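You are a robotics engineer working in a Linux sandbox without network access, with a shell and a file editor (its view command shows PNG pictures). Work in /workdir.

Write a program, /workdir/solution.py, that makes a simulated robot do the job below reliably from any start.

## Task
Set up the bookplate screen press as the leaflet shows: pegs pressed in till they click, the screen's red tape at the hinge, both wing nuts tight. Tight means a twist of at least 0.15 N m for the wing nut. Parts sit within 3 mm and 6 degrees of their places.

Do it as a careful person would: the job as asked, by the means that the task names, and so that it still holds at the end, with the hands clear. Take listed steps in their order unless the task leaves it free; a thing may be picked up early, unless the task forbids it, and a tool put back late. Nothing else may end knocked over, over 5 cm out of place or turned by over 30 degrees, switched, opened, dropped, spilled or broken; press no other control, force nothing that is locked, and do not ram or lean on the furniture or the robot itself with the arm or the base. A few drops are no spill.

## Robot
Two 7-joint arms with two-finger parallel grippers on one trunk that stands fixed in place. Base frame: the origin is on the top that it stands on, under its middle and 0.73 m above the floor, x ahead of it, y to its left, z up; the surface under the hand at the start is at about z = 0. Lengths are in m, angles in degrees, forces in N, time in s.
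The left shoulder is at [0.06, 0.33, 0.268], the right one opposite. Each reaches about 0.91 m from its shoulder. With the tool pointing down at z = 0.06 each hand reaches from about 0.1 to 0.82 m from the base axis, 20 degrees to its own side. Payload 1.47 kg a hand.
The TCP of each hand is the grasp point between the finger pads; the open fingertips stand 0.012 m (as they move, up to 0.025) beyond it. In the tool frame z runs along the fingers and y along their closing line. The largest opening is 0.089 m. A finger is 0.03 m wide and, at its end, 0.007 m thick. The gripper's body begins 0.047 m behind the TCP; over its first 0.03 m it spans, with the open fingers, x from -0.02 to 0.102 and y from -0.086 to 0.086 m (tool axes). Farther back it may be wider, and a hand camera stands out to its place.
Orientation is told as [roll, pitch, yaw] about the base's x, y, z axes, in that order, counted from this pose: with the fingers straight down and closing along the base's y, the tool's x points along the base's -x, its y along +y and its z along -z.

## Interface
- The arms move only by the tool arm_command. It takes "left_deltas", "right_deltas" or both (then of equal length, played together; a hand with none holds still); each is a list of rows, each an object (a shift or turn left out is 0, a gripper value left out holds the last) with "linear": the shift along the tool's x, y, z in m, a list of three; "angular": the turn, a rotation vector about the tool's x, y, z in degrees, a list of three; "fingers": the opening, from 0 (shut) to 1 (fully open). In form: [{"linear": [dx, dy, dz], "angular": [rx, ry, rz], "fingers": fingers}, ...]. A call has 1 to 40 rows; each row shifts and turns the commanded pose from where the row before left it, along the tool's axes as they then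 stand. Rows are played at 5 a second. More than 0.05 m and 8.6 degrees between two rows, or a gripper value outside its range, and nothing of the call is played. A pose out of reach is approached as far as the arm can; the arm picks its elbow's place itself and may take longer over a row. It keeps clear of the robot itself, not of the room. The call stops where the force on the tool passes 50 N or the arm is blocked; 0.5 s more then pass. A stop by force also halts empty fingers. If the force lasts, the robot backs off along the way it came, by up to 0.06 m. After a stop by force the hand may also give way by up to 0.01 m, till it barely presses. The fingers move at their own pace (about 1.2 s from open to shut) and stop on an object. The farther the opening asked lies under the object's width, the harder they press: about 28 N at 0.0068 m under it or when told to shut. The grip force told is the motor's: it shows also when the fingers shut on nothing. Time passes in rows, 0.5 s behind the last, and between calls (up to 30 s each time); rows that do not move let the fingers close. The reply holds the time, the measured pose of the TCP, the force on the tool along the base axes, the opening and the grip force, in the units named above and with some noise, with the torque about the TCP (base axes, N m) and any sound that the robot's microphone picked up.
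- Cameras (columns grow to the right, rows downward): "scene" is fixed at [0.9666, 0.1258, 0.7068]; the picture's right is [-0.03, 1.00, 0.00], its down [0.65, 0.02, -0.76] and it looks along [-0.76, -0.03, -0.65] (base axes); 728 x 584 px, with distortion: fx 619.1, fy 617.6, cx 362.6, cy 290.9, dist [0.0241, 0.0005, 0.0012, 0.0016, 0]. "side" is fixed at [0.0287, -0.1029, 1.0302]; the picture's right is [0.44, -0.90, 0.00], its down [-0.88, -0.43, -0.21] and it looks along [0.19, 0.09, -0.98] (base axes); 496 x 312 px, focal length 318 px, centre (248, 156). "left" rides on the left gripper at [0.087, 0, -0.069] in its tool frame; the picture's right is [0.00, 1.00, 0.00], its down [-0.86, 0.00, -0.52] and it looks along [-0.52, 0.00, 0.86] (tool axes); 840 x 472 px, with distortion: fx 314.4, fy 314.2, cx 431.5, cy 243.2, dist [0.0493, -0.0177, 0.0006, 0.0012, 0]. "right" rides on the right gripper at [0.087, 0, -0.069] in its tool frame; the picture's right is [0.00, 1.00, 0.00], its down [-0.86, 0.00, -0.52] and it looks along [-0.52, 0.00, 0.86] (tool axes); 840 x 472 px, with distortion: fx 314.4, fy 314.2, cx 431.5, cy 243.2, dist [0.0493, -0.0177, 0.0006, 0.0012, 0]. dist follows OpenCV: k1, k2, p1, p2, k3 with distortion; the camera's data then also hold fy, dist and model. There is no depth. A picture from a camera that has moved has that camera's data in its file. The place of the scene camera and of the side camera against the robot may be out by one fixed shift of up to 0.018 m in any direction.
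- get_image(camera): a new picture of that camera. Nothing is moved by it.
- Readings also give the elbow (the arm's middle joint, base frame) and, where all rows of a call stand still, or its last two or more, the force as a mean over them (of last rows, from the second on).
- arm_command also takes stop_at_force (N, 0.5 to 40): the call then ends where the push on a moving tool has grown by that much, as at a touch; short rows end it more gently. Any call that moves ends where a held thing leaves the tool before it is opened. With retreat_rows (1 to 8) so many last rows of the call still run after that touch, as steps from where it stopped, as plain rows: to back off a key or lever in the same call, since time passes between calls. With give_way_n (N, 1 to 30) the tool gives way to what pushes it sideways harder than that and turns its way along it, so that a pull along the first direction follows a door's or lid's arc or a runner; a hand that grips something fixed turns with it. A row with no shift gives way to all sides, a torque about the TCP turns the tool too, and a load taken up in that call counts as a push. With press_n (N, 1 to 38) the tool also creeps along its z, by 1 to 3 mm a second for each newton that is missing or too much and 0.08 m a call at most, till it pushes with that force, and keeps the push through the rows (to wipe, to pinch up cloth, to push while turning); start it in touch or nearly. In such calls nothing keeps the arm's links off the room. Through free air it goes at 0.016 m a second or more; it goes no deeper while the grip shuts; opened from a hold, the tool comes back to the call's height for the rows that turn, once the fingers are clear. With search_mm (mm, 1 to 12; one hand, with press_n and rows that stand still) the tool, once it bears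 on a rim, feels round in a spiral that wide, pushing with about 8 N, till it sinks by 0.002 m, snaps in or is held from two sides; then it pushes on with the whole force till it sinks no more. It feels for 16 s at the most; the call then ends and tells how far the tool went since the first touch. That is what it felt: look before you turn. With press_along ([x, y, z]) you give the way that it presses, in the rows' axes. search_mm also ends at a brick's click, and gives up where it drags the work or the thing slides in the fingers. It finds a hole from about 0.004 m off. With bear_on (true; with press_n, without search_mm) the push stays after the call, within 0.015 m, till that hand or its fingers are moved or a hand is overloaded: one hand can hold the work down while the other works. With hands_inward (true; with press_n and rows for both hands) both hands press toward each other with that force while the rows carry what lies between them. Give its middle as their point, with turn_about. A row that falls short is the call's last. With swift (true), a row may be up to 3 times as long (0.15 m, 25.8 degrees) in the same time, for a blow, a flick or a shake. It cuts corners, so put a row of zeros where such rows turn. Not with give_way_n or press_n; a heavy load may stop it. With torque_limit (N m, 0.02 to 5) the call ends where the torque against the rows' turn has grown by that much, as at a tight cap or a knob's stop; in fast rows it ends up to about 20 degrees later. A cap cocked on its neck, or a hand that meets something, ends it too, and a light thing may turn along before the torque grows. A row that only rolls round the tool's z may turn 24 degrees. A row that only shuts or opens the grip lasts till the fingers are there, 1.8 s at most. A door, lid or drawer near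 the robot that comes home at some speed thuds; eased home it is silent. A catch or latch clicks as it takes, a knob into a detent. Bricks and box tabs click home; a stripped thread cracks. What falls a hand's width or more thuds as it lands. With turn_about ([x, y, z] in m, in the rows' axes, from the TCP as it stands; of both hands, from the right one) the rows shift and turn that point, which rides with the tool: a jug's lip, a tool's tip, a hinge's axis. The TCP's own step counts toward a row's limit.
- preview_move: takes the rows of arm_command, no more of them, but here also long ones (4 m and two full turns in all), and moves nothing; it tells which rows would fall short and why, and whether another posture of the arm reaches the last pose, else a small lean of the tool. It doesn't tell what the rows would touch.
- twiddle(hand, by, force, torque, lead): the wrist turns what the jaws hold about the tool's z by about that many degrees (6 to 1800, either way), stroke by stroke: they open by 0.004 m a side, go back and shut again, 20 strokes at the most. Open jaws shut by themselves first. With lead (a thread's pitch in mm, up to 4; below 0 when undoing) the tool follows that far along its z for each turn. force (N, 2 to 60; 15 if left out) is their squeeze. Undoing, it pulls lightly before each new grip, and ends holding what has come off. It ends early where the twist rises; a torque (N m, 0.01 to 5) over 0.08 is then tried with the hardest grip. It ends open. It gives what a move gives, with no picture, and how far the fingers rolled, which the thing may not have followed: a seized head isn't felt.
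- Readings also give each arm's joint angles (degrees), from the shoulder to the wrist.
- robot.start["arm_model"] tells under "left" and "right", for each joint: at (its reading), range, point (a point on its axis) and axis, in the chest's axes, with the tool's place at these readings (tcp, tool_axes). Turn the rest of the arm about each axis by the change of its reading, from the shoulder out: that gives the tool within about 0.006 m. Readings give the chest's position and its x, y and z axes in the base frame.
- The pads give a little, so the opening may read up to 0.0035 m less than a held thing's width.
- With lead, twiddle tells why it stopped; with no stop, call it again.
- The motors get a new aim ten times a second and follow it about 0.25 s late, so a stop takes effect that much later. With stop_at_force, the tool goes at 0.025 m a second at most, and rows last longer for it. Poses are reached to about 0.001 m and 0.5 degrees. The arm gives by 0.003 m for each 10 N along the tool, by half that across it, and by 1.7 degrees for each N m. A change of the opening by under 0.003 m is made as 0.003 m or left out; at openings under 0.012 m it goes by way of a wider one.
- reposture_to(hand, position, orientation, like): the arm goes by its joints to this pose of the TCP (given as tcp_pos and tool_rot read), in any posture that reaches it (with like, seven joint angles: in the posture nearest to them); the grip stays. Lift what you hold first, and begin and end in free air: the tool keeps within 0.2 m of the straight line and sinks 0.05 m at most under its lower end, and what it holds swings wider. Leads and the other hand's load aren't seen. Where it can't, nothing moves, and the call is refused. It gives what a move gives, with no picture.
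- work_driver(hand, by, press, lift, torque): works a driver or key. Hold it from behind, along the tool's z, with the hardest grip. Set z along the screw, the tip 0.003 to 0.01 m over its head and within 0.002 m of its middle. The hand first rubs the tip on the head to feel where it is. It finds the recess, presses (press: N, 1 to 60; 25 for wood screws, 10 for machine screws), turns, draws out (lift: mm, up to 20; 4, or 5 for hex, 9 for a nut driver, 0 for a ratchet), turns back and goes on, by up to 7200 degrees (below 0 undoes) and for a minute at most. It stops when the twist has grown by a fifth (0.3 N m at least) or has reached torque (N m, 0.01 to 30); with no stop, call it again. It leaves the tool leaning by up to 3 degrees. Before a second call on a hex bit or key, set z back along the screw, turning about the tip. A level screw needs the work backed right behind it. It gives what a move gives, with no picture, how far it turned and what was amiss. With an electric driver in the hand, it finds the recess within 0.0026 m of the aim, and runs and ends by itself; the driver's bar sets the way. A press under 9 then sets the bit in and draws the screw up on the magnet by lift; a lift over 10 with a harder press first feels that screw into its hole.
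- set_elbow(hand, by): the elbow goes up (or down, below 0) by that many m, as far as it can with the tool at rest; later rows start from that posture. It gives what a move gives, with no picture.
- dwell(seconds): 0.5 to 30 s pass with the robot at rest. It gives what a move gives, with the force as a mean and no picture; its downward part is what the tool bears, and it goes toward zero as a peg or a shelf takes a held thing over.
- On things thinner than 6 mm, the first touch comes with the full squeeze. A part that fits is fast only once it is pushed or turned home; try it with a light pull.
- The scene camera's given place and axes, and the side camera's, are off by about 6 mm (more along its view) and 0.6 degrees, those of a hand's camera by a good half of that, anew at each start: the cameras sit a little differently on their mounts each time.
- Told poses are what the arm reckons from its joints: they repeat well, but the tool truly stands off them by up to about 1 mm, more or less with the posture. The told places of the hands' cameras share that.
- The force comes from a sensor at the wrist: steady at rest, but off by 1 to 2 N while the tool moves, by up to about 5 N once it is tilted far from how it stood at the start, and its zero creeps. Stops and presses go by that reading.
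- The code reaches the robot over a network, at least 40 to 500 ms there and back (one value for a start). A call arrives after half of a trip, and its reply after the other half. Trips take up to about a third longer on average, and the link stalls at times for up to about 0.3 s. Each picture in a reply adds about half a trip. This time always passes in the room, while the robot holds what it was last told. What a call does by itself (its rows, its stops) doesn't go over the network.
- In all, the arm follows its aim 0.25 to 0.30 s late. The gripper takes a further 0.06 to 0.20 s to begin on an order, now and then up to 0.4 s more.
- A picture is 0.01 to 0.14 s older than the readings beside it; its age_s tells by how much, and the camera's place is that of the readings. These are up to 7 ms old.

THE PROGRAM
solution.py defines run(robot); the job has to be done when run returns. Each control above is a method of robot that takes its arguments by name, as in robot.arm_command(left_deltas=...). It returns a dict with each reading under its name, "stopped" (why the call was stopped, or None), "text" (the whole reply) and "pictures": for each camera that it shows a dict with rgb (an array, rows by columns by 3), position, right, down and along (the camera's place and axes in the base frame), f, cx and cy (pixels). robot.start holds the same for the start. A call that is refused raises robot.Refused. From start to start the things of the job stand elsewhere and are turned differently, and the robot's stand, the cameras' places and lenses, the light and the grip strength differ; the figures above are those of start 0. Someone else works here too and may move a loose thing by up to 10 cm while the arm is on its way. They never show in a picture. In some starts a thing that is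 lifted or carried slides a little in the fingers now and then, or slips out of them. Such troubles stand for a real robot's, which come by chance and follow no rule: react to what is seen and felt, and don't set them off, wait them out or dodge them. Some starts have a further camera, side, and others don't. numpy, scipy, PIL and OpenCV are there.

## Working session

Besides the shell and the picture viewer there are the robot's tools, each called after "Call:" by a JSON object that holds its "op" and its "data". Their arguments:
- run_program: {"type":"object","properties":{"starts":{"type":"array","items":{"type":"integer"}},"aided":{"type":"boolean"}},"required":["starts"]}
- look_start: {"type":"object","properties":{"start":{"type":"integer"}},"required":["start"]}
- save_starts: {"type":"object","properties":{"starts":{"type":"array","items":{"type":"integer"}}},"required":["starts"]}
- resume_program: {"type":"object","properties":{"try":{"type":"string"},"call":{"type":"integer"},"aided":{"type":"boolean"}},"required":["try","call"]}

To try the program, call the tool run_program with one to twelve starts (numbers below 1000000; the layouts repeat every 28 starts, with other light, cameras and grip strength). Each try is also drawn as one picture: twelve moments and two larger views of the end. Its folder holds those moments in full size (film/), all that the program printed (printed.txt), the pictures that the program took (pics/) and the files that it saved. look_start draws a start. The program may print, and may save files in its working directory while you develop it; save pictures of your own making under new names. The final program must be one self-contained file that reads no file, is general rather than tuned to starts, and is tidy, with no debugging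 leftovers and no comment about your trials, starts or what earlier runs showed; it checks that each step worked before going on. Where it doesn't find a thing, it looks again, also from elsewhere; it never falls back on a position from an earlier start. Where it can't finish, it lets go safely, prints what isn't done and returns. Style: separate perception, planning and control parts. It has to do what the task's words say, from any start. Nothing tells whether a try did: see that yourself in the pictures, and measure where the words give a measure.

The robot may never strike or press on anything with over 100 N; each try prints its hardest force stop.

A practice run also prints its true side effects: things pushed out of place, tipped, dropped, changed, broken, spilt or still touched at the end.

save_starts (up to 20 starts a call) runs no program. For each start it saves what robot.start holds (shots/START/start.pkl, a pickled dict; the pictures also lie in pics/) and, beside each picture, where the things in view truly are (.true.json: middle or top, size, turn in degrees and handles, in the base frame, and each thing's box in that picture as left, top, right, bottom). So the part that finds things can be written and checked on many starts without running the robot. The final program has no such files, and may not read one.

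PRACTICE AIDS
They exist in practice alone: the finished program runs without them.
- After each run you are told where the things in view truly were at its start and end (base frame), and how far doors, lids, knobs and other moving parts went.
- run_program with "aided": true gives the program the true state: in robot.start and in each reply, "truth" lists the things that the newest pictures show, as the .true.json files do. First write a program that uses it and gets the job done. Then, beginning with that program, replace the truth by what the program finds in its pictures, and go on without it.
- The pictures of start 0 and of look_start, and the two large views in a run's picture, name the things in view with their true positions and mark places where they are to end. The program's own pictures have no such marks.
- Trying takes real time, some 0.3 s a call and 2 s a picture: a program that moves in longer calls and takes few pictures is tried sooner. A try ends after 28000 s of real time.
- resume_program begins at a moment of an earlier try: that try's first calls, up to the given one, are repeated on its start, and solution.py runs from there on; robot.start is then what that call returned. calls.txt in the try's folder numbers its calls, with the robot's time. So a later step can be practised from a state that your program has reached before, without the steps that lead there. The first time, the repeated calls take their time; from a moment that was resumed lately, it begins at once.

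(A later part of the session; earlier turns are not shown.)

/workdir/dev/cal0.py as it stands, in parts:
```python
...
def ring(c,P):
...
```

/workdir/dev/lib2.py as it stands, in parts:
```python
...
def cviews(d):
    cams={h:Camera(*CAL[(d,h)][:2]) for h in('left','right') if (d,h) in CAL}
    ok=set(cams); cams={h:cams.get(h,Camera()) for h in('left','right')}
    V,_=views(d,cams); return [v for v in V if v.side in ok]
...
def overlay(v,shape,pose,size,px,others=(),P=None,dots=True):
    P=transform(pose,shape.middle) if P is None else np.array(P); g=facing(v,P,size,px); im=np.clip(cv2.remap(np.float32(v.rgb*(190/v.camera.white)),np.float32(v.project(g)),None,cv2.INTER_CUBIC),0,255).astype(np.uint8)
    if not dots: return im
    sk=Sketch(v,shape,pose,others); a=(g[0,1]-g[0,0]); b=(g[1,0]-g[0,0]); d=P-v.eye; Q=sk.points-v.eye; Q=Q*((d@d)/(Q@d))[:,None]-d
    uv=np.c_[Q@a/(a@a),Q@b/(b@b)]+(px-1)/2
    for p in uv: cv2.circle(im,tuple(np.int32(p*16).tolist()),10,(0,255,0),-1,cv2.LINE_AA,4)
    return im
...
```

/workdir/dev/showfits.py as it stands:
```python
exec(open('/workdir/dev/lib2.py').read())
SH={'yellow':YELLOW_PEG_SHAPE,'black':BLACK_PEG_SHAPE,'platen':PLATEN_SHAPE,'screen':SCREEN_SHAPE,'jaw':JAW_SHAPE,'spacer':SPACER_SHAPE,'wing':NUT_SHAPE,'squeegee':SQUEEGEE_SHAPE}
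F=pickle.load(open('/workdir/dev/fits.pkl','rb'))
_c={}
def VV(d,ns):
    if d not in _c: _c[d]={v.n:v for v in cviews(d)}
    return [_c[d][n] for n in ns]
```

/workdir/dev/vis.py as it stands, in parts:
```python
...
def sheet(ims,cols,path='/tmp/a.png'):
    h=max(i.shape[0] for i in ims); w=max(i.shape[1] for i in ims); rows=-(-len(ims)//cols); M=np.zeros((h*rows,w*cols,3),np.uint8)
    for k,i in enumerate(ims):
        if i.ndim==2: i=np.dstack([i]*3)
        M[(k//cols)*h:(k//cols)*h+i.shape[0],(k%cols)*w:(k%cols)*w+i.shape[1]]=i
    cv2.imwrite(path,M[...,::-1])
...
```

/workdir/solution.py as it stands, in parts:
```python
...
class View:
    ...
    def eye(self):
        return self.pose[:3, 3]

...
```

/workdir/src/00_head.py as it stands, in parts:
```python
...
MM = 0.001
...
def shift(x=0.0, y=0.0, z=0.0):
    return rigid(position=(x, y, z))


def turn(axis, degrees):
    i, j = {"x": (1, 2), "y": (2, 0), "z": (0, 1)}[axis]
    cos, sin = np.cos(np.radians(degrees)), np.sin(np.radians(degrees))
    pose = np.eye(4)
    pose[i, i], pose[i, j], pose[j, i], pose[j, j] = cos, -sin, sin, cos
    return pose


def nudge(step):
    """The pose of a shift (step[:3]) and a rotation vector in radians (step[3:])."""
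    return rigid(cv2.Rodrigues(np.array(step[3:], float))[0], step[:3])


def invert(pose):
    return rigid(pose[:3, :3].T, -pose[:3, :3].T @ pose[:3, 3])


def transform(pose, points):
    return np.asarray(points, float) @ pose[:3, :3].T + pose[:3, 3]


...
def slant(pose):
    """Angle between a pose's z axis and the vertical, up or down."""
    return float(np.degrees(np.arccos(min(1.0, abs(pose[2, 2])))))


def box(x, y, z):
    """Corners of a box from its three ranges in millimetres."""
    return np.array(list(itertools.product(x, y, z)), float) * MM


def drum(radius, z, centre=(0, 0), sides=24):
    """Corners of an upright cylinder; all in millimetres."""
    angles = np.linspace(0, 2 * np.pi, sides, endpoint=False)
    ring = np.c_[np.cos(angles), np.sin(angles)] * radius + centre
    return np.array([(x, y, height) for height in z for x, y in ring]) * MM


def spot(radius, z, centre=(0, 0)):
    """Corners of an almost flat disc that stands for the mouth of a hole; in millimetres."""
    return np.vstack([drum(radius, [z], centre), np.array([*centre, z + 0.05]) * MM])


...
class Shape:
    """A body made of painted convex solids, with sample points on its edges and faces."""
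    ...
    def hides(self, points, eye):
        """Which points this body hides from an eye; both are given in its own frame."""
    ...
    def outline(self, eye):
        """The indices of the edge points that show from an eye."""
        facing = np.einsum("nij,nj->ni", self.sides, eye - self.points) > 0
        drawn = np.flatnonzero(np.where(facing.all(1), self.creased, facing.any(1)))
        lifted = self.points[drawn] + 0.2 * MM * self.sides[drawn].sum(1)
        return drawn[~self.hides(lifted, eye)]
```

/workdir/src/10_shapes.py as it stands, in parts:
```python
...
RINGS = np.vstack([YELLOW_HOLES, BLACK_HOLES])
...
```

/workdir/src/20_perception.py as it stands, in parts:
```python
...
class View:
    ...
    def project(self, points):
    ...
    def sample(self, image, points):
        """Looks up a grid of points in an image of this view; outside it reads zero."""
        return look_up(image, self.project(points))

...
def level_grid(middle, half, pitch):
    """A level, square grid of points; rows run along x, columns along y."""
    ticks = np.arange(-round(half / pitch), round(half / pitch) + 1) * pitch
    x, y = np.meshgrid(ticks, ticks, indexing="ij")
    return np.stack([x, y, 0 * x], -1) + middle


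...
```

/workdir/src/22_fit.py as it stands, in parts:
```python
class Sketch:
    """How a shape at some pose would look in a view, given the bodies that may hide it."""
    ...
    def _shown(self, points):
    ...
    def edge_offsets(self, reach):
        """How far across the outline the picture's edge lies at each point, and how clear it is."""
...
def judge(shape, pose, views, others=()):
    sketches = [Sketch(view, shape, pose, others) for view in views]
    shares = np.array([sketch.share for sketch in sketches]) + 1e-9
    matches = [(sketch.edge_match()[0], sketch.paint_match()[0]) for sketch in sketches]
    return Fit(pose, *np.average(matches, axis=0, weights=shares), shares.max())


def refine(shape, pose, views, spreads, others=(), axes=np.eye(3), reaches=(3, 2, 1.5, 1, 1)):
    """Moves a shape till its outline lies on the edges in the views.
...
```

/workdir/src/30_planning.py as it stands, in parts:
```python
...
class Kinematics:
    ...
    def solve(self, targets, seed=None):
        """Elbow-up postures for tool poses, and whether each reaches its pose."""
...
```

View /tmp/a.png

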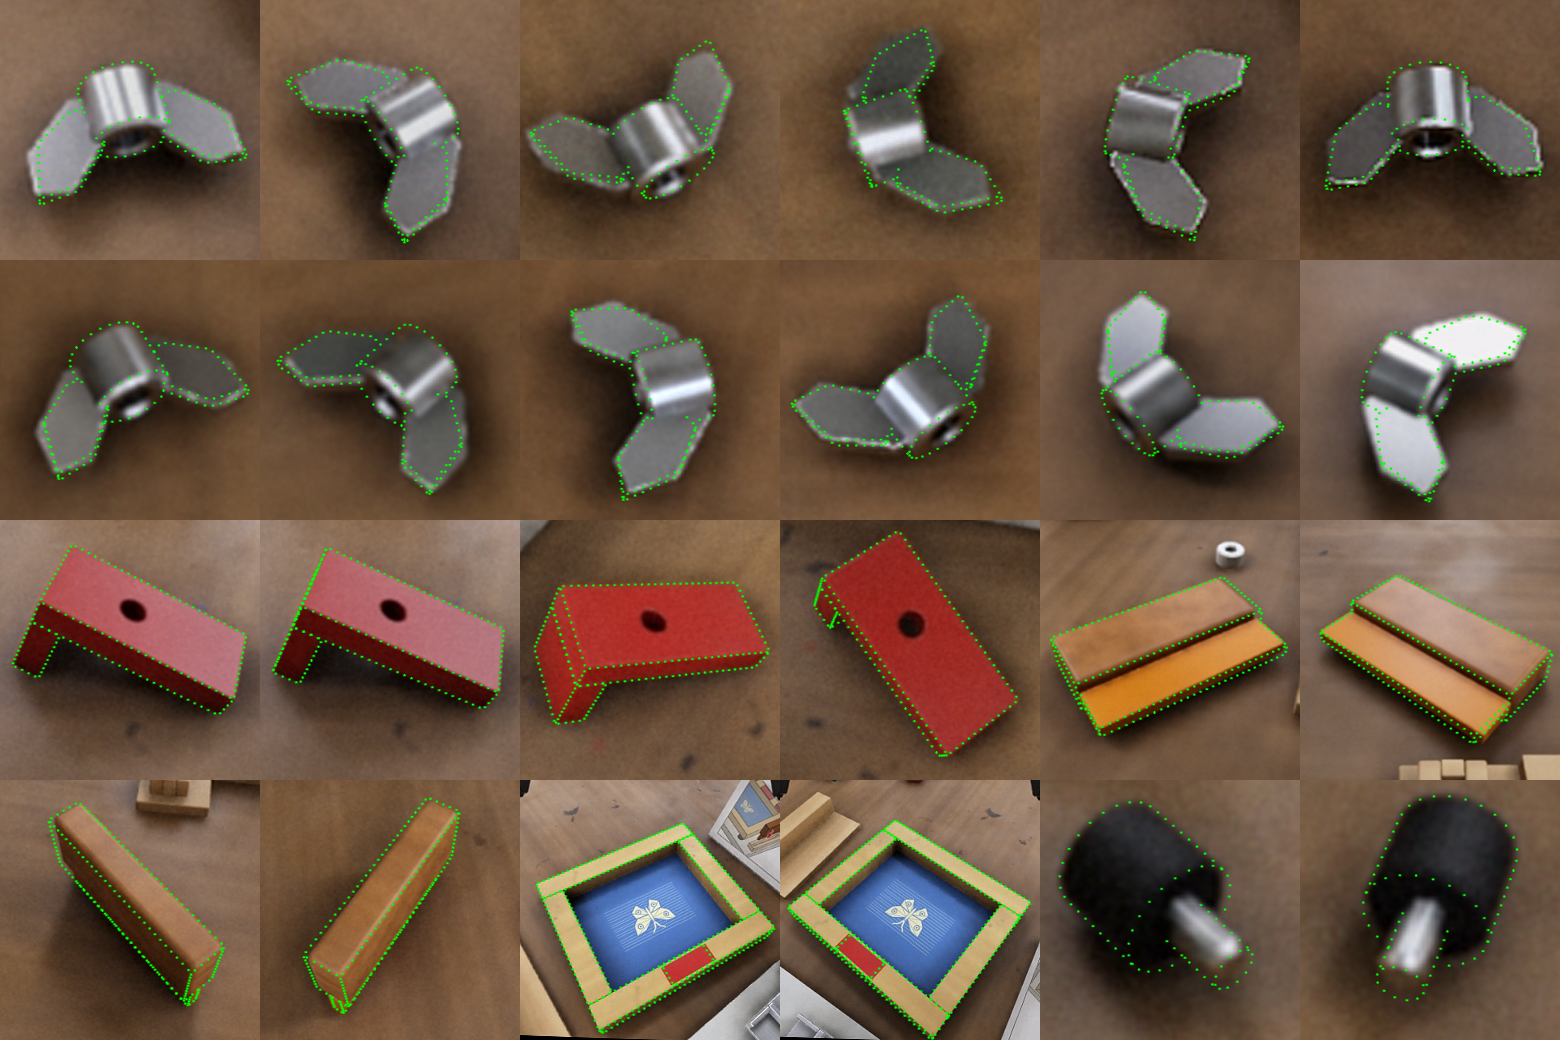

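```bash
cd /workdir; python3 - <<'E'
s=open('src/00_head.py').read()
s=s.replace('''        lifted = self.points[drawn] + 0.2 * MM * self.sides[drawn].sum(1)
''','''        lifted = (self.points[drawn] + 0.1 * MM * self.sides[drawn].sum(1)
                  + 0.002 * (eye - self.points[drawn]))
''')
open('src/00_head.py','w').write(s)
E
cat > dev/dims.py <<'E'
exec(open('/workdir/dev/showfits.py').read())
def recipe(solids,spacing):
    rec=[];off=0
    for _,c in solids:
        hull=ConvexHull(c)
        for face,nb in enumerate(hull.neighbors):
            for opp,o in enumerate(nb):
                sd=hull.equations[[face,o],:3]
                if o>face and sd[0]@sd[1]<.995:
                    a,b=np.delete(hull.simplices[face],opp); n=max(1,round(np.linalg.norm(c[a]-c[b])/(spacing*MM)))
                    rec+=[(a+off,b+off,s) for s in (np.arange(n)+.5)/n]
        off+=len(c)
    return np.array(rec)
def fitdims(build,P,spacing,inst,spreads,fixed=(),its=(2,2,1.5,1.5,1,1,1)):
    names=[k for k in P if k not in fixed]; P=dict(P)
    for reach in its:
        sol=build(**P); sh=Shape(spacing,*sol); rec=recipe(sol,spacing); a,b,s=rec[:,0].astype(int),rec[:,1].astype(int),rec[:,2:]
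        def pts(Q): c=np.vstack([x for _,x in build(**Q)]); return c[a]*(1-s)+c[b]*s
        D=[pts({**P,k:P[k]+.1}) for k in names]; H=np.eye(len(names))*.5; g=np.zeros(len(names)); res=[]
        for I in inst:
            I[0]=pose=refine(sh,I[0],I[1],spreads,reaches=(reach,reach)); fr=shift(*transform(pose,sh.middle))
            un=np.array(spreads)*np.repeat([MM,np.radians(1)],3); J=[];r=[];w=[]
            for v in I[1]:
                sk=Sketch(v,sh,pose)
                if len(sk.points)<6: continue
                o,c=sk.edge_offsets(reach); f=lambda X:((v.project(X)-sk.pixels)*sk.across).sum(1)
                J.append(np.array([f(transform(fr@nudge(e*un*.01)@invert(fr),sk.points))*100 for e in np.eye(6)]+[f(transform(pose,d[sk.drawn]))*10 for d in D]).T); r.append(o); w.append(c*sk.weights/(1+(o/(.6*reach))**2))
            J,r,w=map(np.concatenate,(J,r,w)); N=J.T*w@J; N[:6,:6]+=np.eye(6); q=J.T*w@r; q[:6]=0
            K=N[6:,:6]@np.linalg.inv(N[:6,:6]); H+=N[6:,6:]-K@N[:6,6:]; g+=q[6:]-K@q[:6]; res.append(np.median(abs(r)))
        for k,x in zip(names,np.linalg.solve(H,g)): P[k]+=float(np.clip(x*1.3,-1,1))
    print({k:round(v,2) for k,v in P.items()},'med %.2f'%np.mean(res)); return P,Shape(spacing,*build(**P))
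def insts(k,cond=lambda f:True): return [[f[3],VV(f[0],f[2])] for f in F if f[1]==k and cond(f)]
def show(sh,inst,n=6,px=260): return [overlay(v,sh,I[0],sh.radius*2.2,px) for I in inst[::max(1,len(inst)*2//n)][:n//2] for v in I[1][:2]]
E
cat > /tmp/t.py <<'E'
exec(open('/workdir/dev/dims.py').read())
ims=[];S=(5,5,3,3,3,10)
def cone(r0,r1,z0,z1,n=24): return np.vstack([drum(r0,[z0],sides=n),drum(r1,[z1],sides=n)])
for k,r,h in(('yellow',7,13),('black',8,14)):
    I=insts(k,lambda f:f[6]['tilt']>45)
    P,sh=fitdims(lambda r,h,s,l:[(k,drum(r,(0,h))),('steel',drum(s,(-l,0),sides=12))],dict(r=r,h=h,s=3,l=10),1.5,I,S); ims+=show(sh,I)
I=insts('spacer'); P,sh=fitdims(lambda r,h,q:[('white',drum(r,(0,h))),(None,spot(q,h))],dict(r=7.7,h=9,q=3.5),1.5,I,S); ims+=show(sh,I)
I=insts('jaw',lambda f:f[4]>.6); P,sh=fitdims(lambda a,b,w,t,h,c,q,hw:[('red',box((a,b),(-w,w),(0,t))),('red',box((c,b),(-hw,hw),(-h,0))),(None,spot(q,t))],dict(a=-27,b=27,w=12,t=8,h=20,c=19,q=3.6,hw=12),2,I,S); ims+=show(sh,I)
def nut(r0,r1,h,q,t,**w):
    W=lambda sd:np.array([(sd*w['x%d'%i],y,w['z%d'%i]) for i in range(6) for y in(-t,t)])*MM
    return [('steel',cone(r0,r1,0,h)),('steel',W(1)),('steel',W(-1)),(None,spot(q,h))]
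I=insts('wing',lambda f:f[4]>.4); c=[(5,3),(9,4),(17.5,11),(18,19),(11,18),(5,11)]
P,sh=fitdims(nut,dict(r0=6.5,r1=6,h=11,q=3,t=1.25,**{f'{a}{i}':p[j] for i,p in enumerate(c) for j,a in enumerate('xz')}),1.5,I,S,fixed=('x0','x5')); ims+=show(sh,I,12)
sheet(ims,6)
I=insts('platen'); fitdims(lambda a,b,h,q,y:[('teal',box((-a,a),(-b,b),(0,h))),(None,spot(q,h,(0,y))),(None,spot(q,h,(0,-y)))],dict(a=29,b=46,h=12,q=3.3,y=36),3,I,S)
I=insts('screen'); fitdims(lambda a,b,h,c,d,m,t0,t1,tw:[("pine", box((c,a), (-b,b), (0, h))),("pine", box((-a, -c), (-b,b), (0, h))),("pine", box((-c,c), (d,b), (0,h))),("pine", box((-c,c), (-b,-d), (0,h))),("blue", box((-c,c), (-d,d), (0,m))),("red", box((t0,t1), (-tw,tw), (h,h+.2)))],dict(a=75,b=85,h=20,c=55,d=65,m=.5,t0=56,t1=74,tw=20),5,I,S,fixed='m')
I=insts('squeegee');fitdims(lambda a,b,z,h,c,t:[("beech", box((-a,a), (-b,b), (z,h))),("orange", box((-c,c), (-t,t), (0,z)))],dict(a=45,b=8,z=20,h=52,c=44,t=2.5),3,I,S)
E
time python3 /tmp/t.py
```

```text
{'r': 7.04, 'h': 12.54, 's': 2.22, 'l': 9.77} med 0.38
{'r': 7.86, 'h': 13.66, 's': 2.19, 'l': 9.87} med 0.38
{'r': 8.1, 'h': 7.57, 'q': 3.21} med 0.19
{'a': -26.0, 'b': 27.52, 'w': 11.94, 't': 7.54, 'h': 19.99, 'c': 19.91, 'q': 2.34, 'hw': 11.76} med 0.23
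{'r0': 5.75, 'r1': 6.19, 'h': 11.48, 'q': 3.36, 't': 0.01, 'x0': 5, 'z0': 1.1, 'x1': 9.29, 'z1': 1.88, 'x2': 18.05, 'z2': 10.75, 'x3': 18.14, 'z3': 18.89, 'x4': 11.88, 'z4': 19.75, 'x5': 5, 'z5': 11.97} med 0.34
{'a': 28.81, 'b': 46.13, 'h': 11.5, 'q': 3.36, 'y': 36.14} med 0.17
{'a': 74.88, 'b': 84.88, 'h': 19.42, 'c': 55.08, 'd': 65.08, 'm': 0.5, 't0': 55.0, 't1': 72.82, 'tw': 21.91} med 0.16
{'a': 44.2, 'b': 7.48, 'z': 20.13, 'h': 51.03, 'c': 44.87, 't': 2.66} med 0.38
real	0m12.097s
user	0m10.853s
sys	0m1.400s
```

View /tmp/a.png

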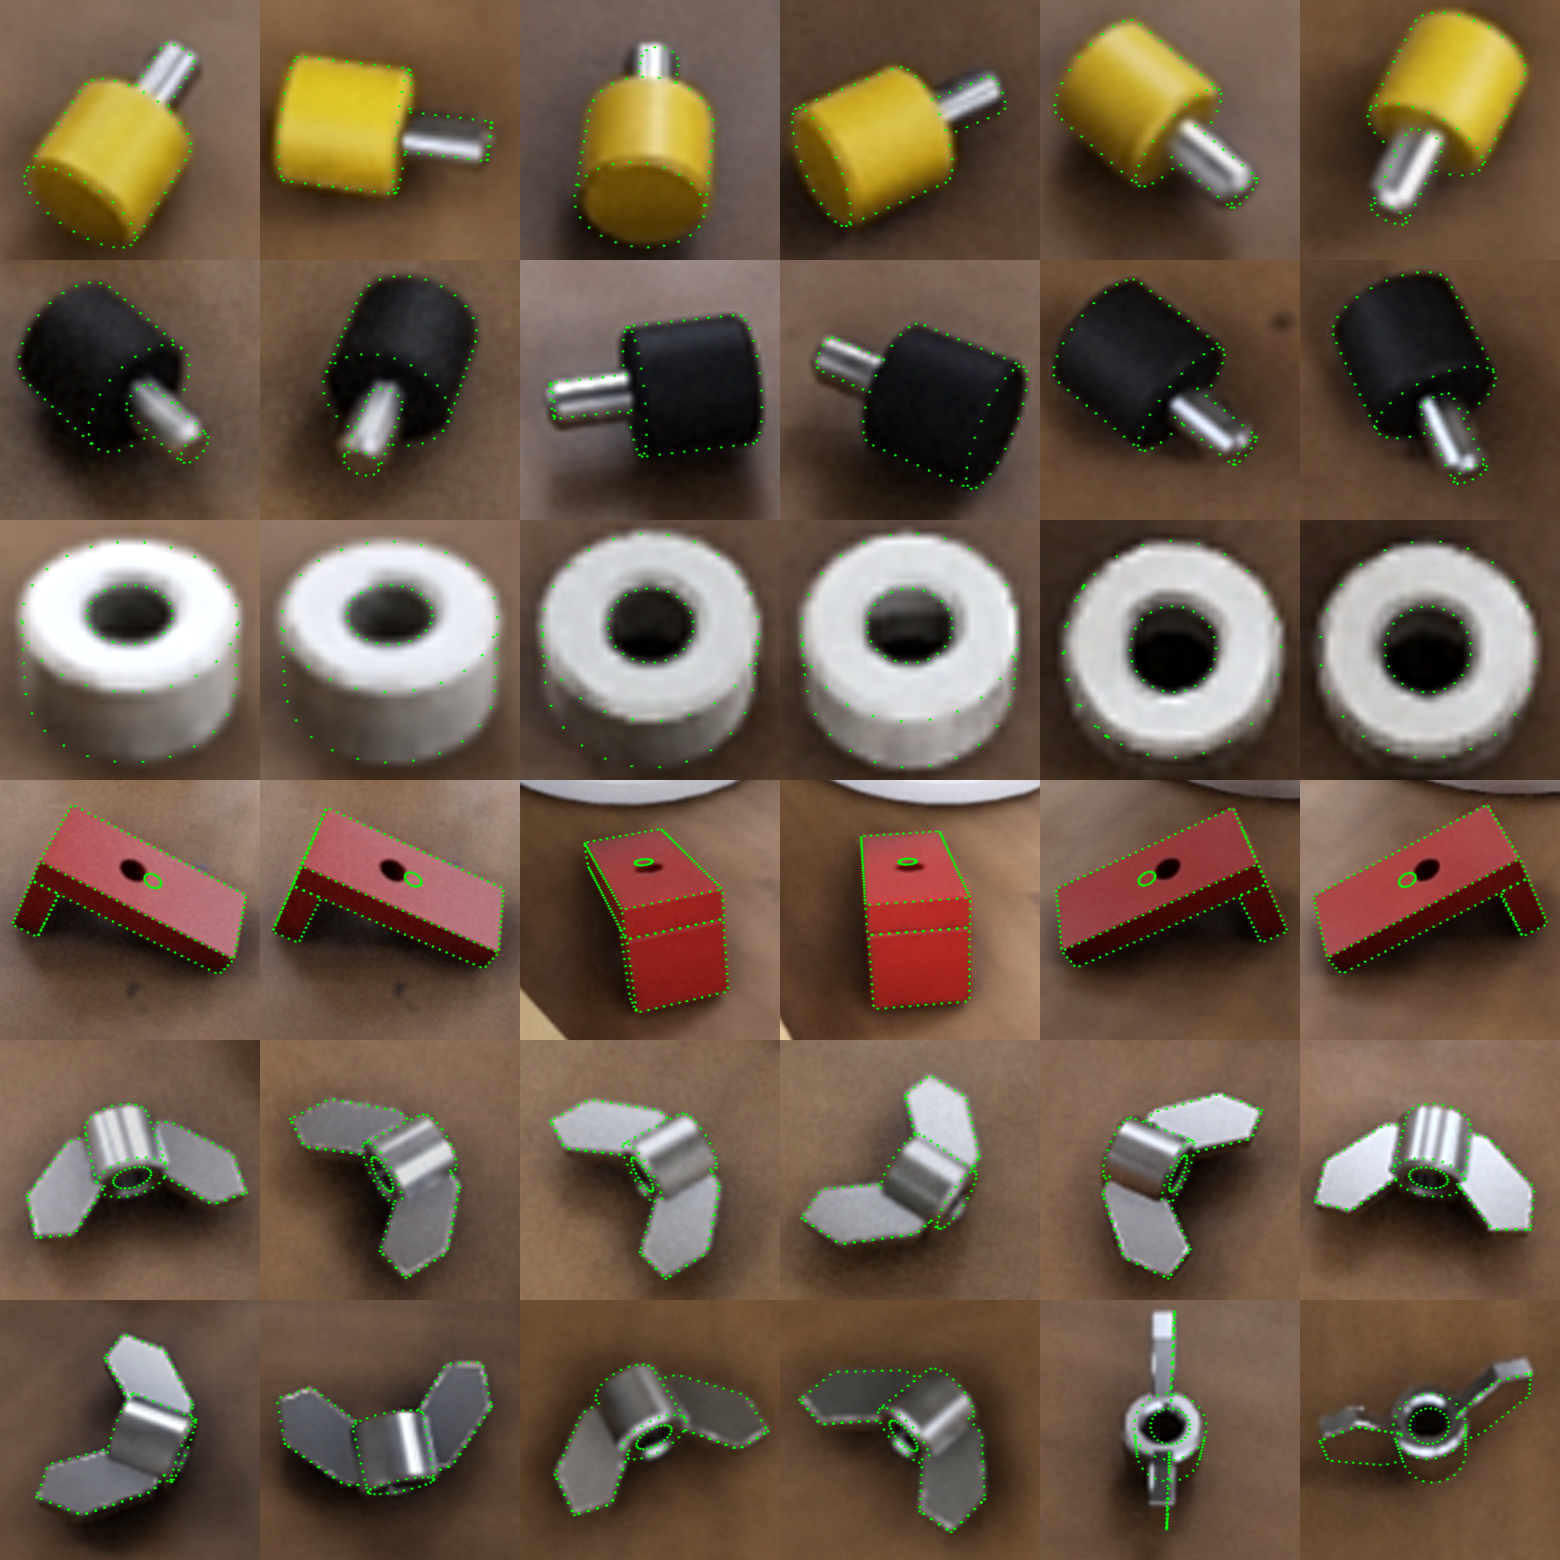

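```bash
cd /workdir; cat > /tmp/t.py <<'E'
exec(open('/workdir/dev/dims.py').read())
ims=[];S=(5,5,3,3,3,10);S0=(5,5,.05,.05,.05,10)
def cone(r0,r1,z0,z1,n=24): return np.vstack([drum(r0,[z0],sides=n),drum(r1,[z1],sides=n)])
def snap(I,rest):
    for i in I:
        best=min((shift(*i[0][:2,3])@turn('z',y)@rest for y in range(0,360,1)),key=lambda T:-np.trace(T[:3,:3].T@i[0][:3,:3])); i[0]=best
    return I
I=snap(insts('spacer'),np.eye(4)); P,sh=fitdims(lambda r,h,q,b:[('white',drum(r,(b,h))),(None,spot(q,h))],dict(r=8,h=8.5,q=3.3,b=.5),1.5,I,S0); ims+=show(sh,I)
I=insts('jaw',lambda f:f[4]>.6); P,sh=fitdims(lambda a,b,w,t,h,c,q,hw,x:[('red',box((a,b),(-w,w),(0,t))),('red',box((c,b),(-hw,hw),(-h,0))),(None,spot(q,t,(x,0)))],dict(a=-27,b=27,w=12,t=8,h=20,c=19,q=3.4,hw=12,x=4.5),2,I,S,fixed='b'); ims+=show(sh,I)
for i in I: print(np.round([slant(i[0]),transform(i[0],(P['x']*MM,0,0))[2]*1e3,np.degrees(i[0][2,1])],1),end=' ')
def nut(r0,r1,h,q,t,b,**w):
    W=lambda sd:np.array([(sd*w['x%d'%i],y,w['z%d'%i]) for i in range(6) for y in(-t,t)])*MM
    return [('steel',cone(r0,r1,0,h)),('steel',W(1)),('steel',W(-1)),(None,spot(q,h))]
I=snap(insts('wing',lambda f:f[4]>.4 and f[6]['tilt']>45),shift(z=.007)@turn('x',90)); c=[(5,1),(9.3,2),(18,10.7),(18,19),(12,19.7),(5,12)]
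I+=snap(insts('wing',lambda f:f[6]['tilt']<45),np.eye(4))
P,sh=fitdims(nut,dict(r0=6.5,r1=6,h=11,q=3,t=1.4,b=0,**{f'{a}{i}':p[j] for i,p in enumerate(c) for j,a in enumerate('xz')}),1.5,I,S0,fixed=('x0','x5','t','b')); ims+=show(sh,I,6)+show(sh,I[-3:],6)
I=snap(insts('squeegee',lambda f:f[6]['tilt']<45),np.eye(4));P,sh=fitdims(lambda a,b,z,h,c,t,e:[("beech", np.vstack([box((-a,a), (-b,b), (z,h-e)),box((e-a,a-e),(e-b,b-e),[h])])),("orange", box((-c,c), (-t,t), (0,z)))],dict(a=45,b=8,z=20,h=52,c=44,t=2.5,e=1.5),3,I,S0); ims+=show(sh,I)
I=snap(insts('platen'),np.eye(4)); fitdims(lambda a,b,h,q,y,z:[('teal',box((-a,a),(-b,b),(z,h))),(None,spot(q,h,(0,y))),(None,spot(q,h,(0,-y)))],dict(a=29,b=46,h=12,q=3.3,y=36,z=0),3,I,S0)
sheet(ims,6)
E
time python3 /tmp/t.py
```

```text
{'r': 8.13, 'h': 8.25, 'q': 3.23, 'b': 0.77} med 0.21
{'a': -26.53, 'b': 27, 'w': 11.93, 't': 7.6, 'h': 19.99, 'c': 19.4, 'q': 3.53, 'hw': 11.75, 'x': 5.25} med 0.20
[23.3 12.6 -0.1] [ 0.1 25.8 -0.1] [23.3 12.8 -0. ] [23.  13.9  0.4] [ 0.3 26.2  0.3] [23.3 12.3 -0.8] [15.  15.  -1.2] [23.  12.8  0.3] [22.7 12.1  0.1] [23.4 12.  -0.4] [23.  12.9 -0.4] [23.9 12.8 -0.1] [ 0.3 25.9  0. ] [22.8 12.3 -1. ] [22.9 12.7 -0.1] [23.3 12.7  0.4] [22.9 13.1 -0.3] [23.2 13.3  0.2] [23.  12.8  0.2] [23.3 12.8 -0.3] [22.7 12.9  0. ] [23.  13.   0.1] [23.  12.9 -0.6] [23.5 13.7  0.2] {'r0': 6.71, 'r1': 6.85, 'h': 10.82, 'q': 3.19, 't': 1.4, 'b': 0, 'x0': 5, 'z0': 0.56, 'x1': 9.44, 'z1': 1.76, 'x2': 17.98, 'z2': 10.39, 'x3': 18.12, 'z3': 18.5, 'x4': 11.95, 'z4': 19.39, 'x5': 5, 'z5': 11.65} med 0.44
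{'a': 44.76, 'b': 7.98, 'z': 21.73, 'h': 52.27, 'c': 44.84, 't': 2.81, 'e': 3.19} med 0.44
{'a': 28.92, 'b': 46.07, 'h': 11.7, 'q': 3.36, 'y': 36.06, 'z': 0.26} med 0.18
real	0m9.791s
user	0m8.830s
sys	0m1.136s
```

View /tmp/a.png

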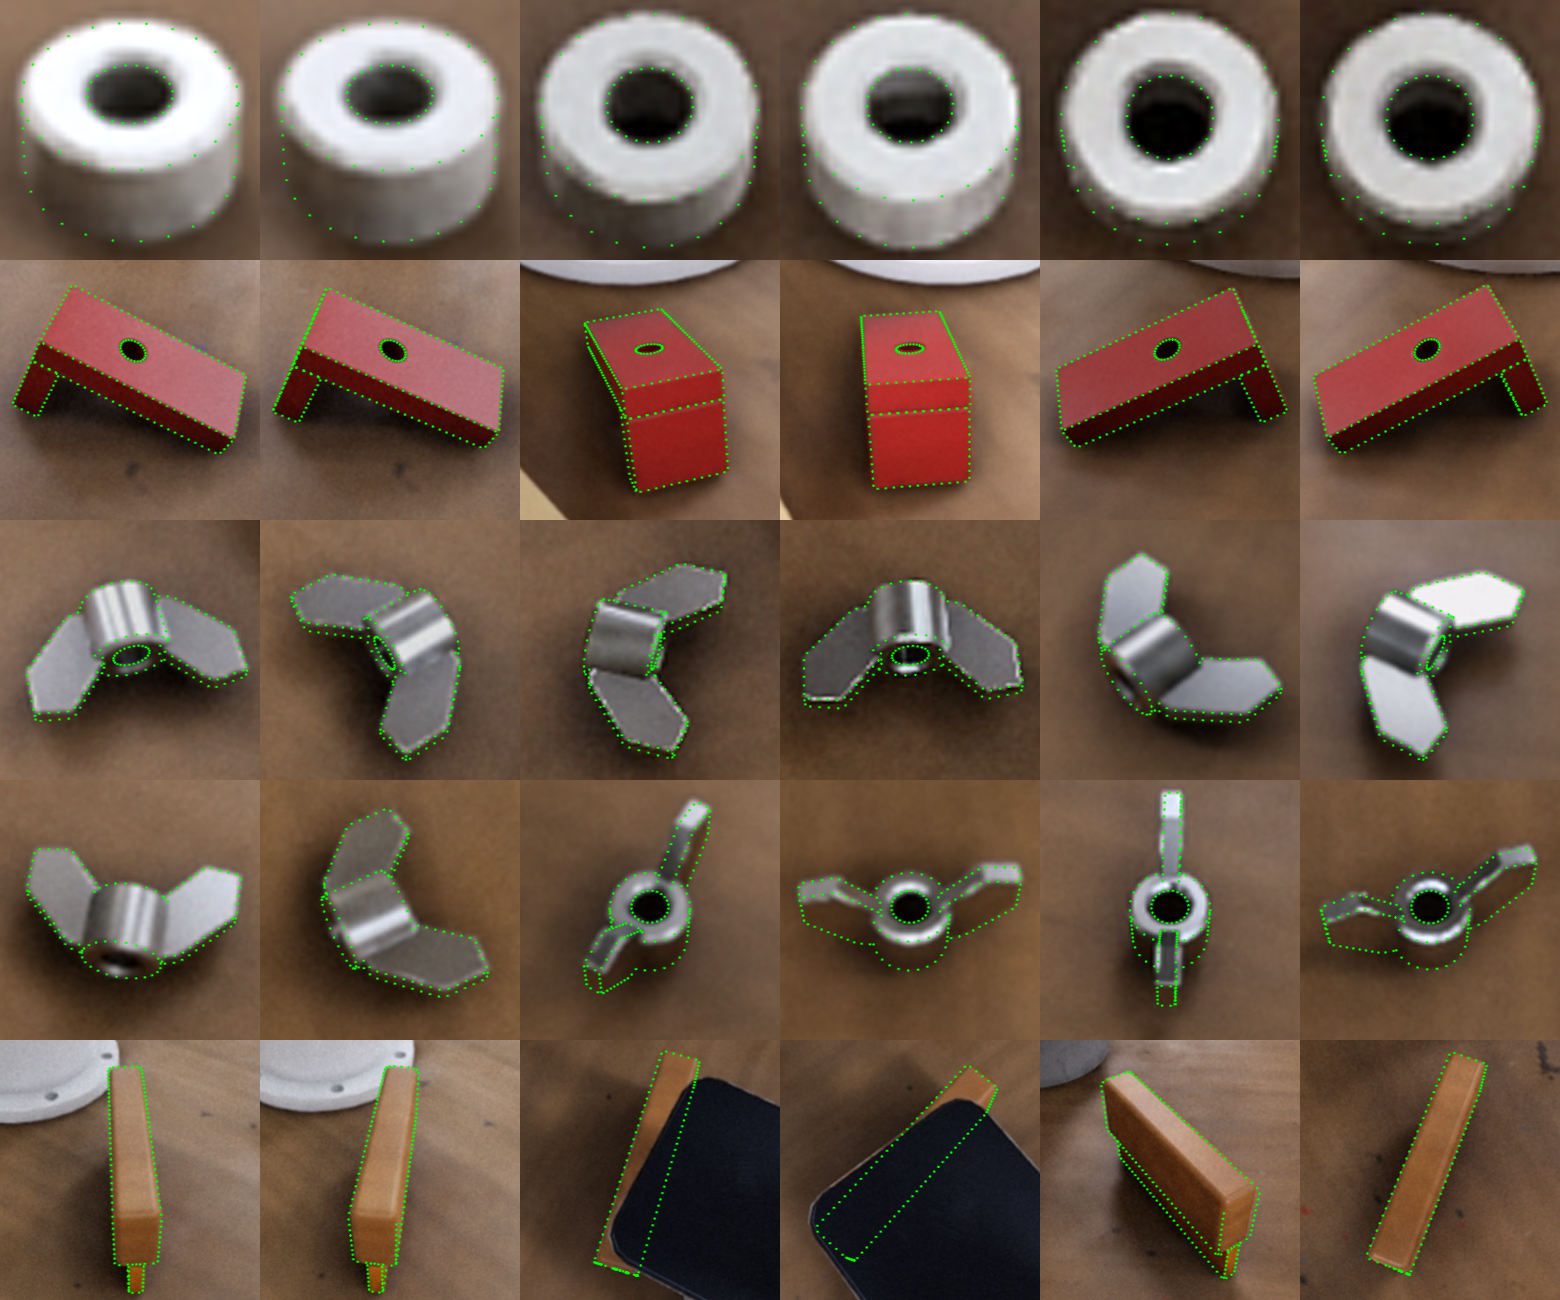

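```bash
cd /workdir; cat > /tmp/t.py <<'E'
exec(open('/workdir/dev/dims.py').read())
I=[]
for d in DATA[::2]:
    V=cviews(d)
    for h in('left','right'):
        if (d,h) in CAL: I.append([CAL[(d,h)][2],[v for v in V if v.tag=='cal' and v.side==h]])
def patch(x,y,z): return np.vstack([box(x,y,[z]),np.array([np.mean(x),np.mean(y),z+.05])*MM])
def B(x0,x1,y0,y1,px0,px1,py,pz,pb,w0,w1,wz,e0,r0,r1,ry0,ry1,rz,sr,sz,sx,sy,h0,h1,hy0,hy1,hz,a0,a1,b0,b1,c0,c1,d0,d1,az,pr,pt,ri,ro,hr,top):
    S=[('white',box((x0,x1),(y0,y1),(0,top))),(None,box((px0,px1),(-py,py),(pb,pz))),(None,box((w0,w1),(-py,py),(pz,wz))),(None,box((a0,a1),(b0,b1),(20,az))),(None,patch((c0,c1),(d0,d1),az))]
    for s in(1,-1):
        S+=[(None,box((px0,w0),(s*e0,s*py),(pz,wz))),(None,drum(sr,(pz,sz),(sx,s*sy),12)),(None,box((h0,h1),(s*hy0,s*hy1),(20,hz))),(None,drum(pr,(20,pt),(-122,s*36),12))]
        S+=[(None,box((r0,r1),(s*55+t*ry0,s*55+t*ry1),(pz,rz))) for t in(1,-1)]
    for c in RINGS/MM: S+=[(None,spot(r,z,c[:2])) for r,z in((ro,20),(ri,20.02),(hr,20.04))]
    return S
P=dict(x0=-212,x1=10,y0=-125,y1=105,px0=-65,px1=-3,py=88,pz=34,pb=30,w0=-46,w1=-43,wz=42.5,e0=86,r0=-21.5,r1=-6.5,ry0=13,ry1=15.5,rz=40,sr=3,sz=84,sx=-32,sy=55,h0=-6,h1=6,hy0=90,hy1=100,hz=40,a0=-184,a1=-80,b0=-120.5,b1=-99.5,c0=-178,c1=-86,d0=-113.6,d1=-106.4,az=32,pr=2.8,pt=26,ri=7.2,ro=9.1,hr=3.2,top=20)
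P,sh=fitdims(B,P,3,I,(.01,)*6,its=(2,1.5,1.5,1,1))
v=I[2][1]; ims=[overlay(v[k],sh,I[2][0],.15,520,P=transform(I[2][0],p)) for k in(0,1,3) for p in((-.03,.05,.04),(-.03,-.05,.04),(-.13,-.08,.03))]
sheet(ims,3)
E
time python3 /tmp/t.py
```

```text
{'x0': -212.2, 'x1': 10.45, 'y0': -125.14, 'y1': 105.28, 'px0': -65.05, 'px1': -2.68, 'py': 88.84, 'pz': 34.12, 'pb': 31.41, 'w0': -45.9, 'w1': -42.53, 'wz': 42.87, 'e0': 86.16, 'r0': -21.45, 'r1': -6.33, 'ry0': 13.16, 'ry1': 15.86, 'rz': 41.03, 'sr': 2.75, 'sz': 83.97, 'sx': -31.82, 'sy': 54.89, 'h0': -7.06, 'h1': 7.16, 'hy0': 90.3, 'hy1': 100.89, 'hz': 39.42, 'a0': -183.77, 'a1': -80.13, 'b0': -120.94, 'b1': -99.14, 'c0': -177.96, 'c1': -85.96, 'd0': -113.66, 'd1': -106.42, 'az': 32.24, 'pr': 2.84, 'pt': 26.16, 'ri': 7.11, 'ro': 9.34, 'hr': 2.94, 'top': 19.82} med 0.29
real	0m14.563s
user	0m24.592s
sys	0m2.310s
```

View /tmp/a.png

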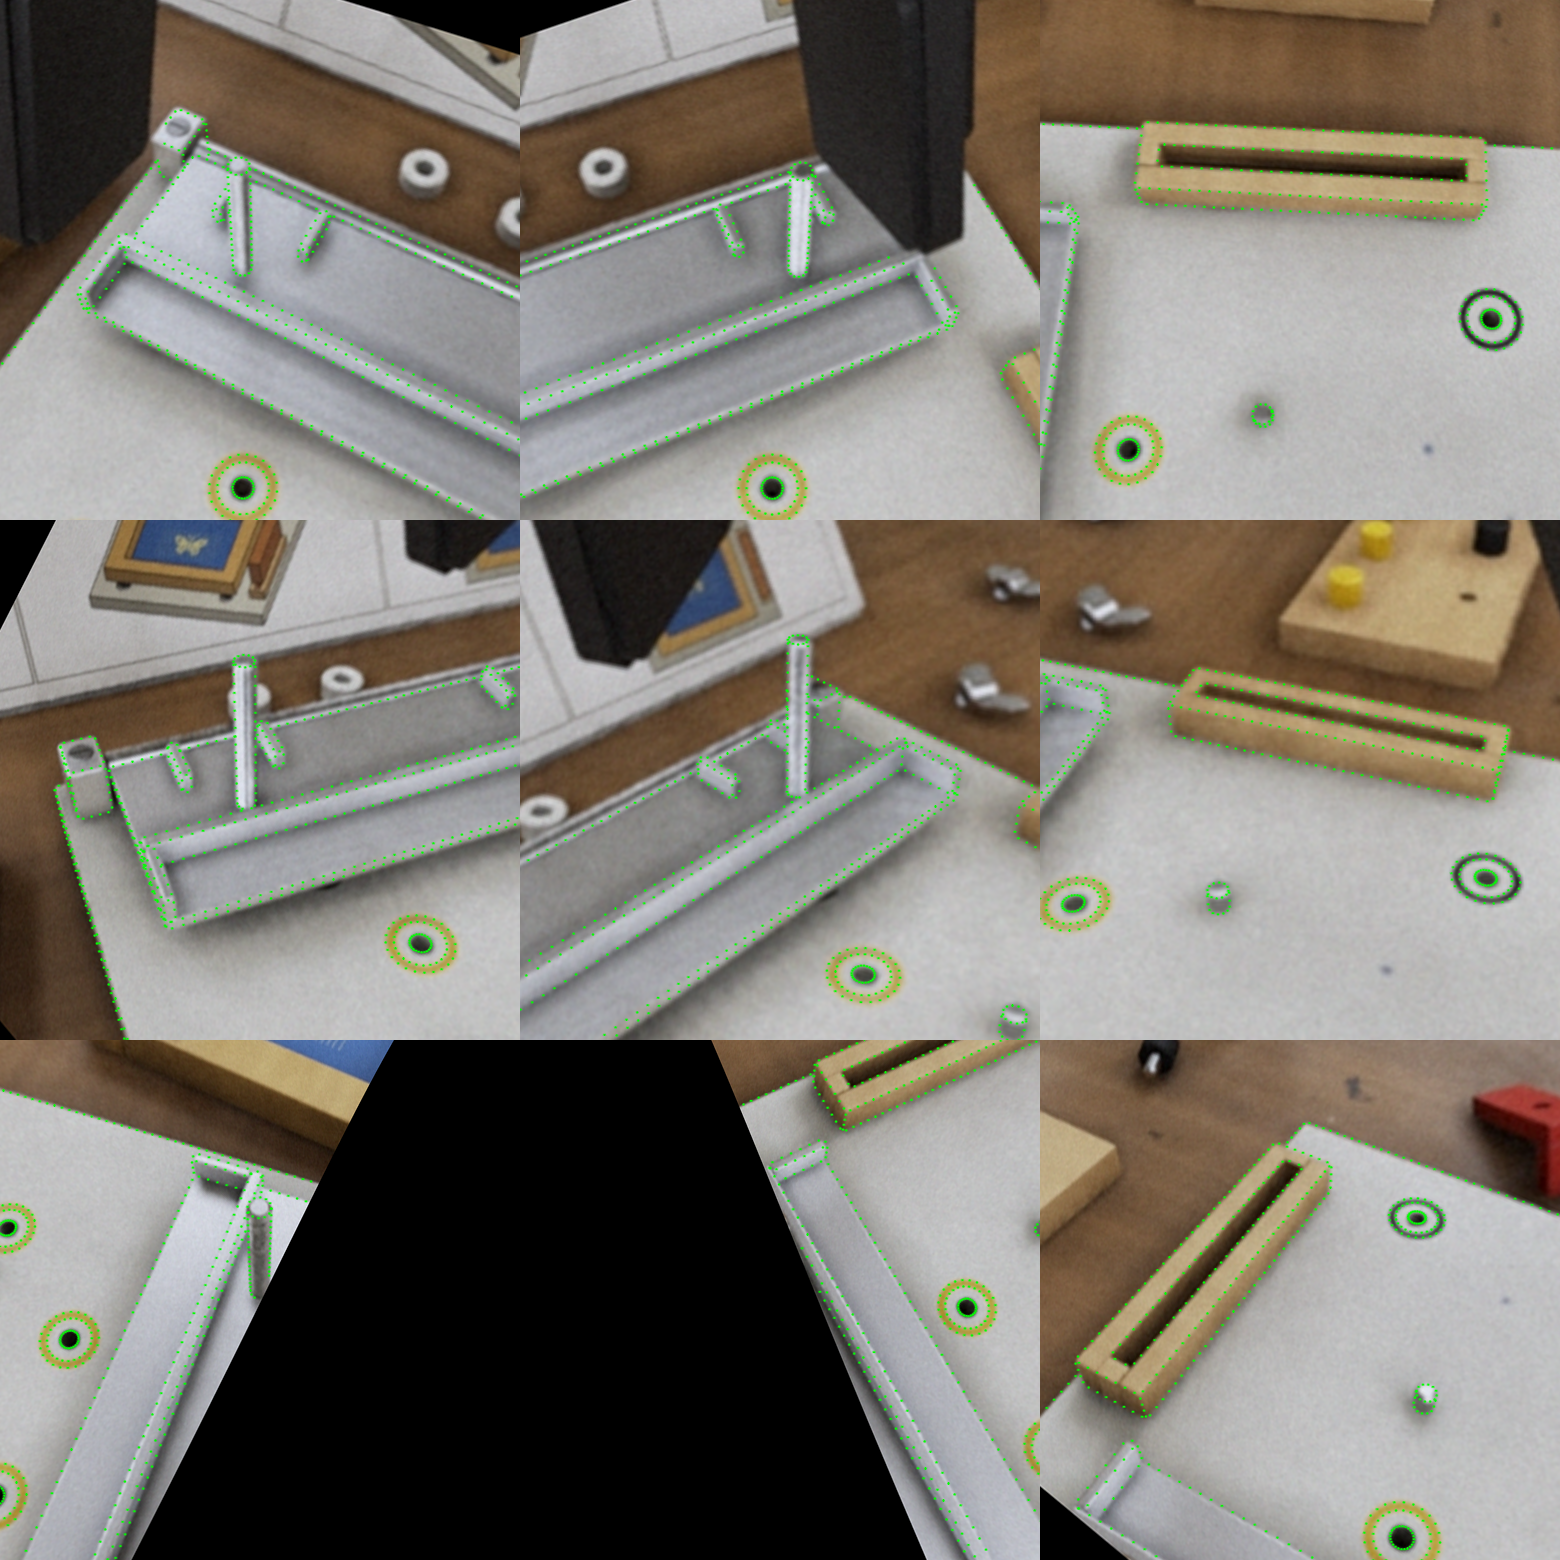

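```bash
cd /workdir; cat > src/12_parts.py <<'E'


def peg_shape(paint, radius, height):
    return Shape(1.5, (paint, drum(radius, (0.2, height - 0.2))),
                 ("steel", drum(2.3, (-9.7, 0.2), sides=12)))


def wing(side):
    contour = [(5, 0.6), (9.4, 1.8), (18, 10.4), (18.1, 18.5), (12, 19.4), (5, 11.6)]
    return np.array([(side * x, y, z) for x, z in contour for y in (-1.5, 1.5)]) * MM


def board_shape():
    solids = [box((-212.2, 10.3), (-125.1, 105.2), (0, 19.9)),
              box((-65, -3), (-89, 89), (31, 34)),
              box((-46, -42.7), (-89, 89), (34, 43)),
              box((-183.8, -80.2), (-121, -99), (20, 32.1)),
              np.vstack([box((-178, -86), (-113.6, -106.4), [32.1]), SLOT + (0, 0, 12.2 * MM)])]
    for side in (1, -1):
        solids += [box((-65, -46), (side * 86, side * 89), (34, 43)),
                   box((-21.5, -6.5), (side * 39, side * 42), (34, 41)),
                   box((-21.5, -6.5), (side * 68, side * 71), (34, 41)),
                   box((-7, 7), (side * 90.2, side * 101), (20, 39.5)),
                   drum(2.8, (34, 84), (-32, side * 55), 12),
                   drum(2.8, (20, 26), (-122, side * 36), 12)]
    solids += [spot(radius, 20, ring[:2]) for ring in RINGS / MM for radius in (3, 7.1, 9.3)]
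    return Shape(3, *[(None, corners) for corners in solids])


SLOT = np.array([-132, -110, 20]) * MM
BOARD_SHAPE = board_shape()
YELLOW_PEG_SHAPE = peg_shape("yellow", 7, 13)
BLACK_PEG_SHAPE = peg_shape("black", 7.9, 14)
PLATEN_SHAPE = Shape(3, ("teal", box((-29, 29), (-46, 46), (0.3, 11.7))),
                     (None, spot(3.35, 11.7, (0, 36))), (None, spot(3.35, 11.7, (0, -36))))
SCREEN_SHAPE = Shape(5, ("pine", box((55, 75), (-85, 85), (0.3, 19.7))),
                     ("pine", box((-75, -55), (-85, 85), (0.3, 19.7))),
                     ("pine", box((-55, 55), (65, 85), (0.3, 19.7))),
                     ("pine", box((-55, 55), (-85, -65), (0.3, 19.7))),
                     ("blue", box((-55, 55), (-65, 65), (0, 0.5))),
                     ("red", box((55, 72.8), (-22, 22), (19.7, 20))))
JAW_SHAPE = Shape(2, ("red", box((-31.8, 21.8), (-11.9, 11.9), (0.2, 7.8))),
                  ("red", box((14.2, 21.8), (-11.9, 11.9), (-19.8, 0.2))), (None, spot(3.5, 7.8)))
SPACER_SHAPE = Shape(1.5, ("white", drum(8.1, (0.75, 8.25))), (None, spot(3.25, 8.25)))
NUT_SHAPE = Shape(1.5, ("steel", drum(6.8, (0.2, 10.8))), ("steel", wing(1)), ("steel", wing(-1)),
                  (None, spot(3.2, 10.8)))
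SQUEEGEE_SHAPE = Shape(3, ("beech", np.vstack([box((-44.8, 44.8), (-8, 8), (22, 49.5)),
                                               box((-42, 42), (-5.2, 5.2), [52])])),
                       ("orange", box((-44.8, 44.8), (-2.9, 2.9), (0, 22))))
E
cat > /tmp/t.py <<'E'
exec(open('/workdir/dev/showfits.py').read())
out=[];S={}
for d,k,ns,pose,e,p,t in F:
    sh=SH[k]; V=VV(d,ns)
    if k=='jaw': pose=pose@shift(.005)
    if t['tilt'] in(0,90) and k!='jaw' and k!='squeegee' or k=='squeegee' and t['tilt']==0:
        R=np.eye(4) if t['tilt']==0 else turn('x' if k=='wing' else 'y',90)
        z={'yellow':.014 if t['tilt']==0 else .007,'black':.014 if t['tilt']==0 else .008,'wing':.007*(t['tilt']>0)}.get(k,0)
        pose=min((shift(*pose[:2,3],z)@turn('z',y)@R for y in range(0,360,1)),key=lambda T:-np.trace(T[:3,:3].T@pose[:3,:3])); sp=(5,5,.5,.3,.3,10)
    else: sp=(5,5,3,3,3,10)
    pose=refine(sh,pose,V,sp); f=judge(sh,pose,V); out.append((d,k,ns,pose,f.edge,f.paint,t))
    for v in V:
        sk=Sketch(v,sh,pose); hsv=cv2.cvtColor(cv2.GaussianBlur(np.float32(v.rgb/v.camera.white),(0,0),.7),cv2.COLOR_RGB2HSV)
        for paint,dabs in sh.dabs.items():
            dabs=dabs[~sh.hides(dabs,sk.eye)]; dabs=dabs[sk._shown(dabs)]
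            if len(dabs)<3: continue
            px=v.project(transform(pose,dabs)); far=np.linalg.norm(px[:,None]-sk.pixels,axis=2).min(1)>2.2; px=np.rint(px[far]).astype(int)
            S.setdefault((k,paint),[]).append(hsv[px[:,1],px[:,0]])
        g=level_grid(np.r_[pose[:2,3],0],.1,.01).reshape(-1,3); g=g[v.sample(v.free,g[None])[0]>.99]; px=np.rint(v.project(g)).astype(int); S.setdefault(('around',''),[]).append(hsv[px[:,1],px[:,0]])
pickle.dump(out,open('/workdir/dev/fits.pkl','wb'))
np.set_printoptions(precision=2)
for k,a in S.items():
    a=np.vstack(a); 
    if k[1]=='red': a[:,0]=(a[:,0]+180)%360-180
    q=np.percentile(a,[2,10,50,90,98],axis=0); print(k,len(a),'H',q[:,0].round(),'S',q[:,1],'V',q[:,2])
for k in SH: print(k,np.percentile([f[4] for f in out if f[1]==k],[0,10,50,100]),np.percentile([np.linalg.norm((transform(f[3],SH[k].middle)-f[6]['centre'])[:2])*1e3 for f in out if f[1]==k],[50,90,100]))
E
time python3 /tmp/t.py
```

```text
bash:  3159 Killed                     python3 /tmp/t.py

real	2m7.238s
user	0m13.751s
sys	0m47.602s
```

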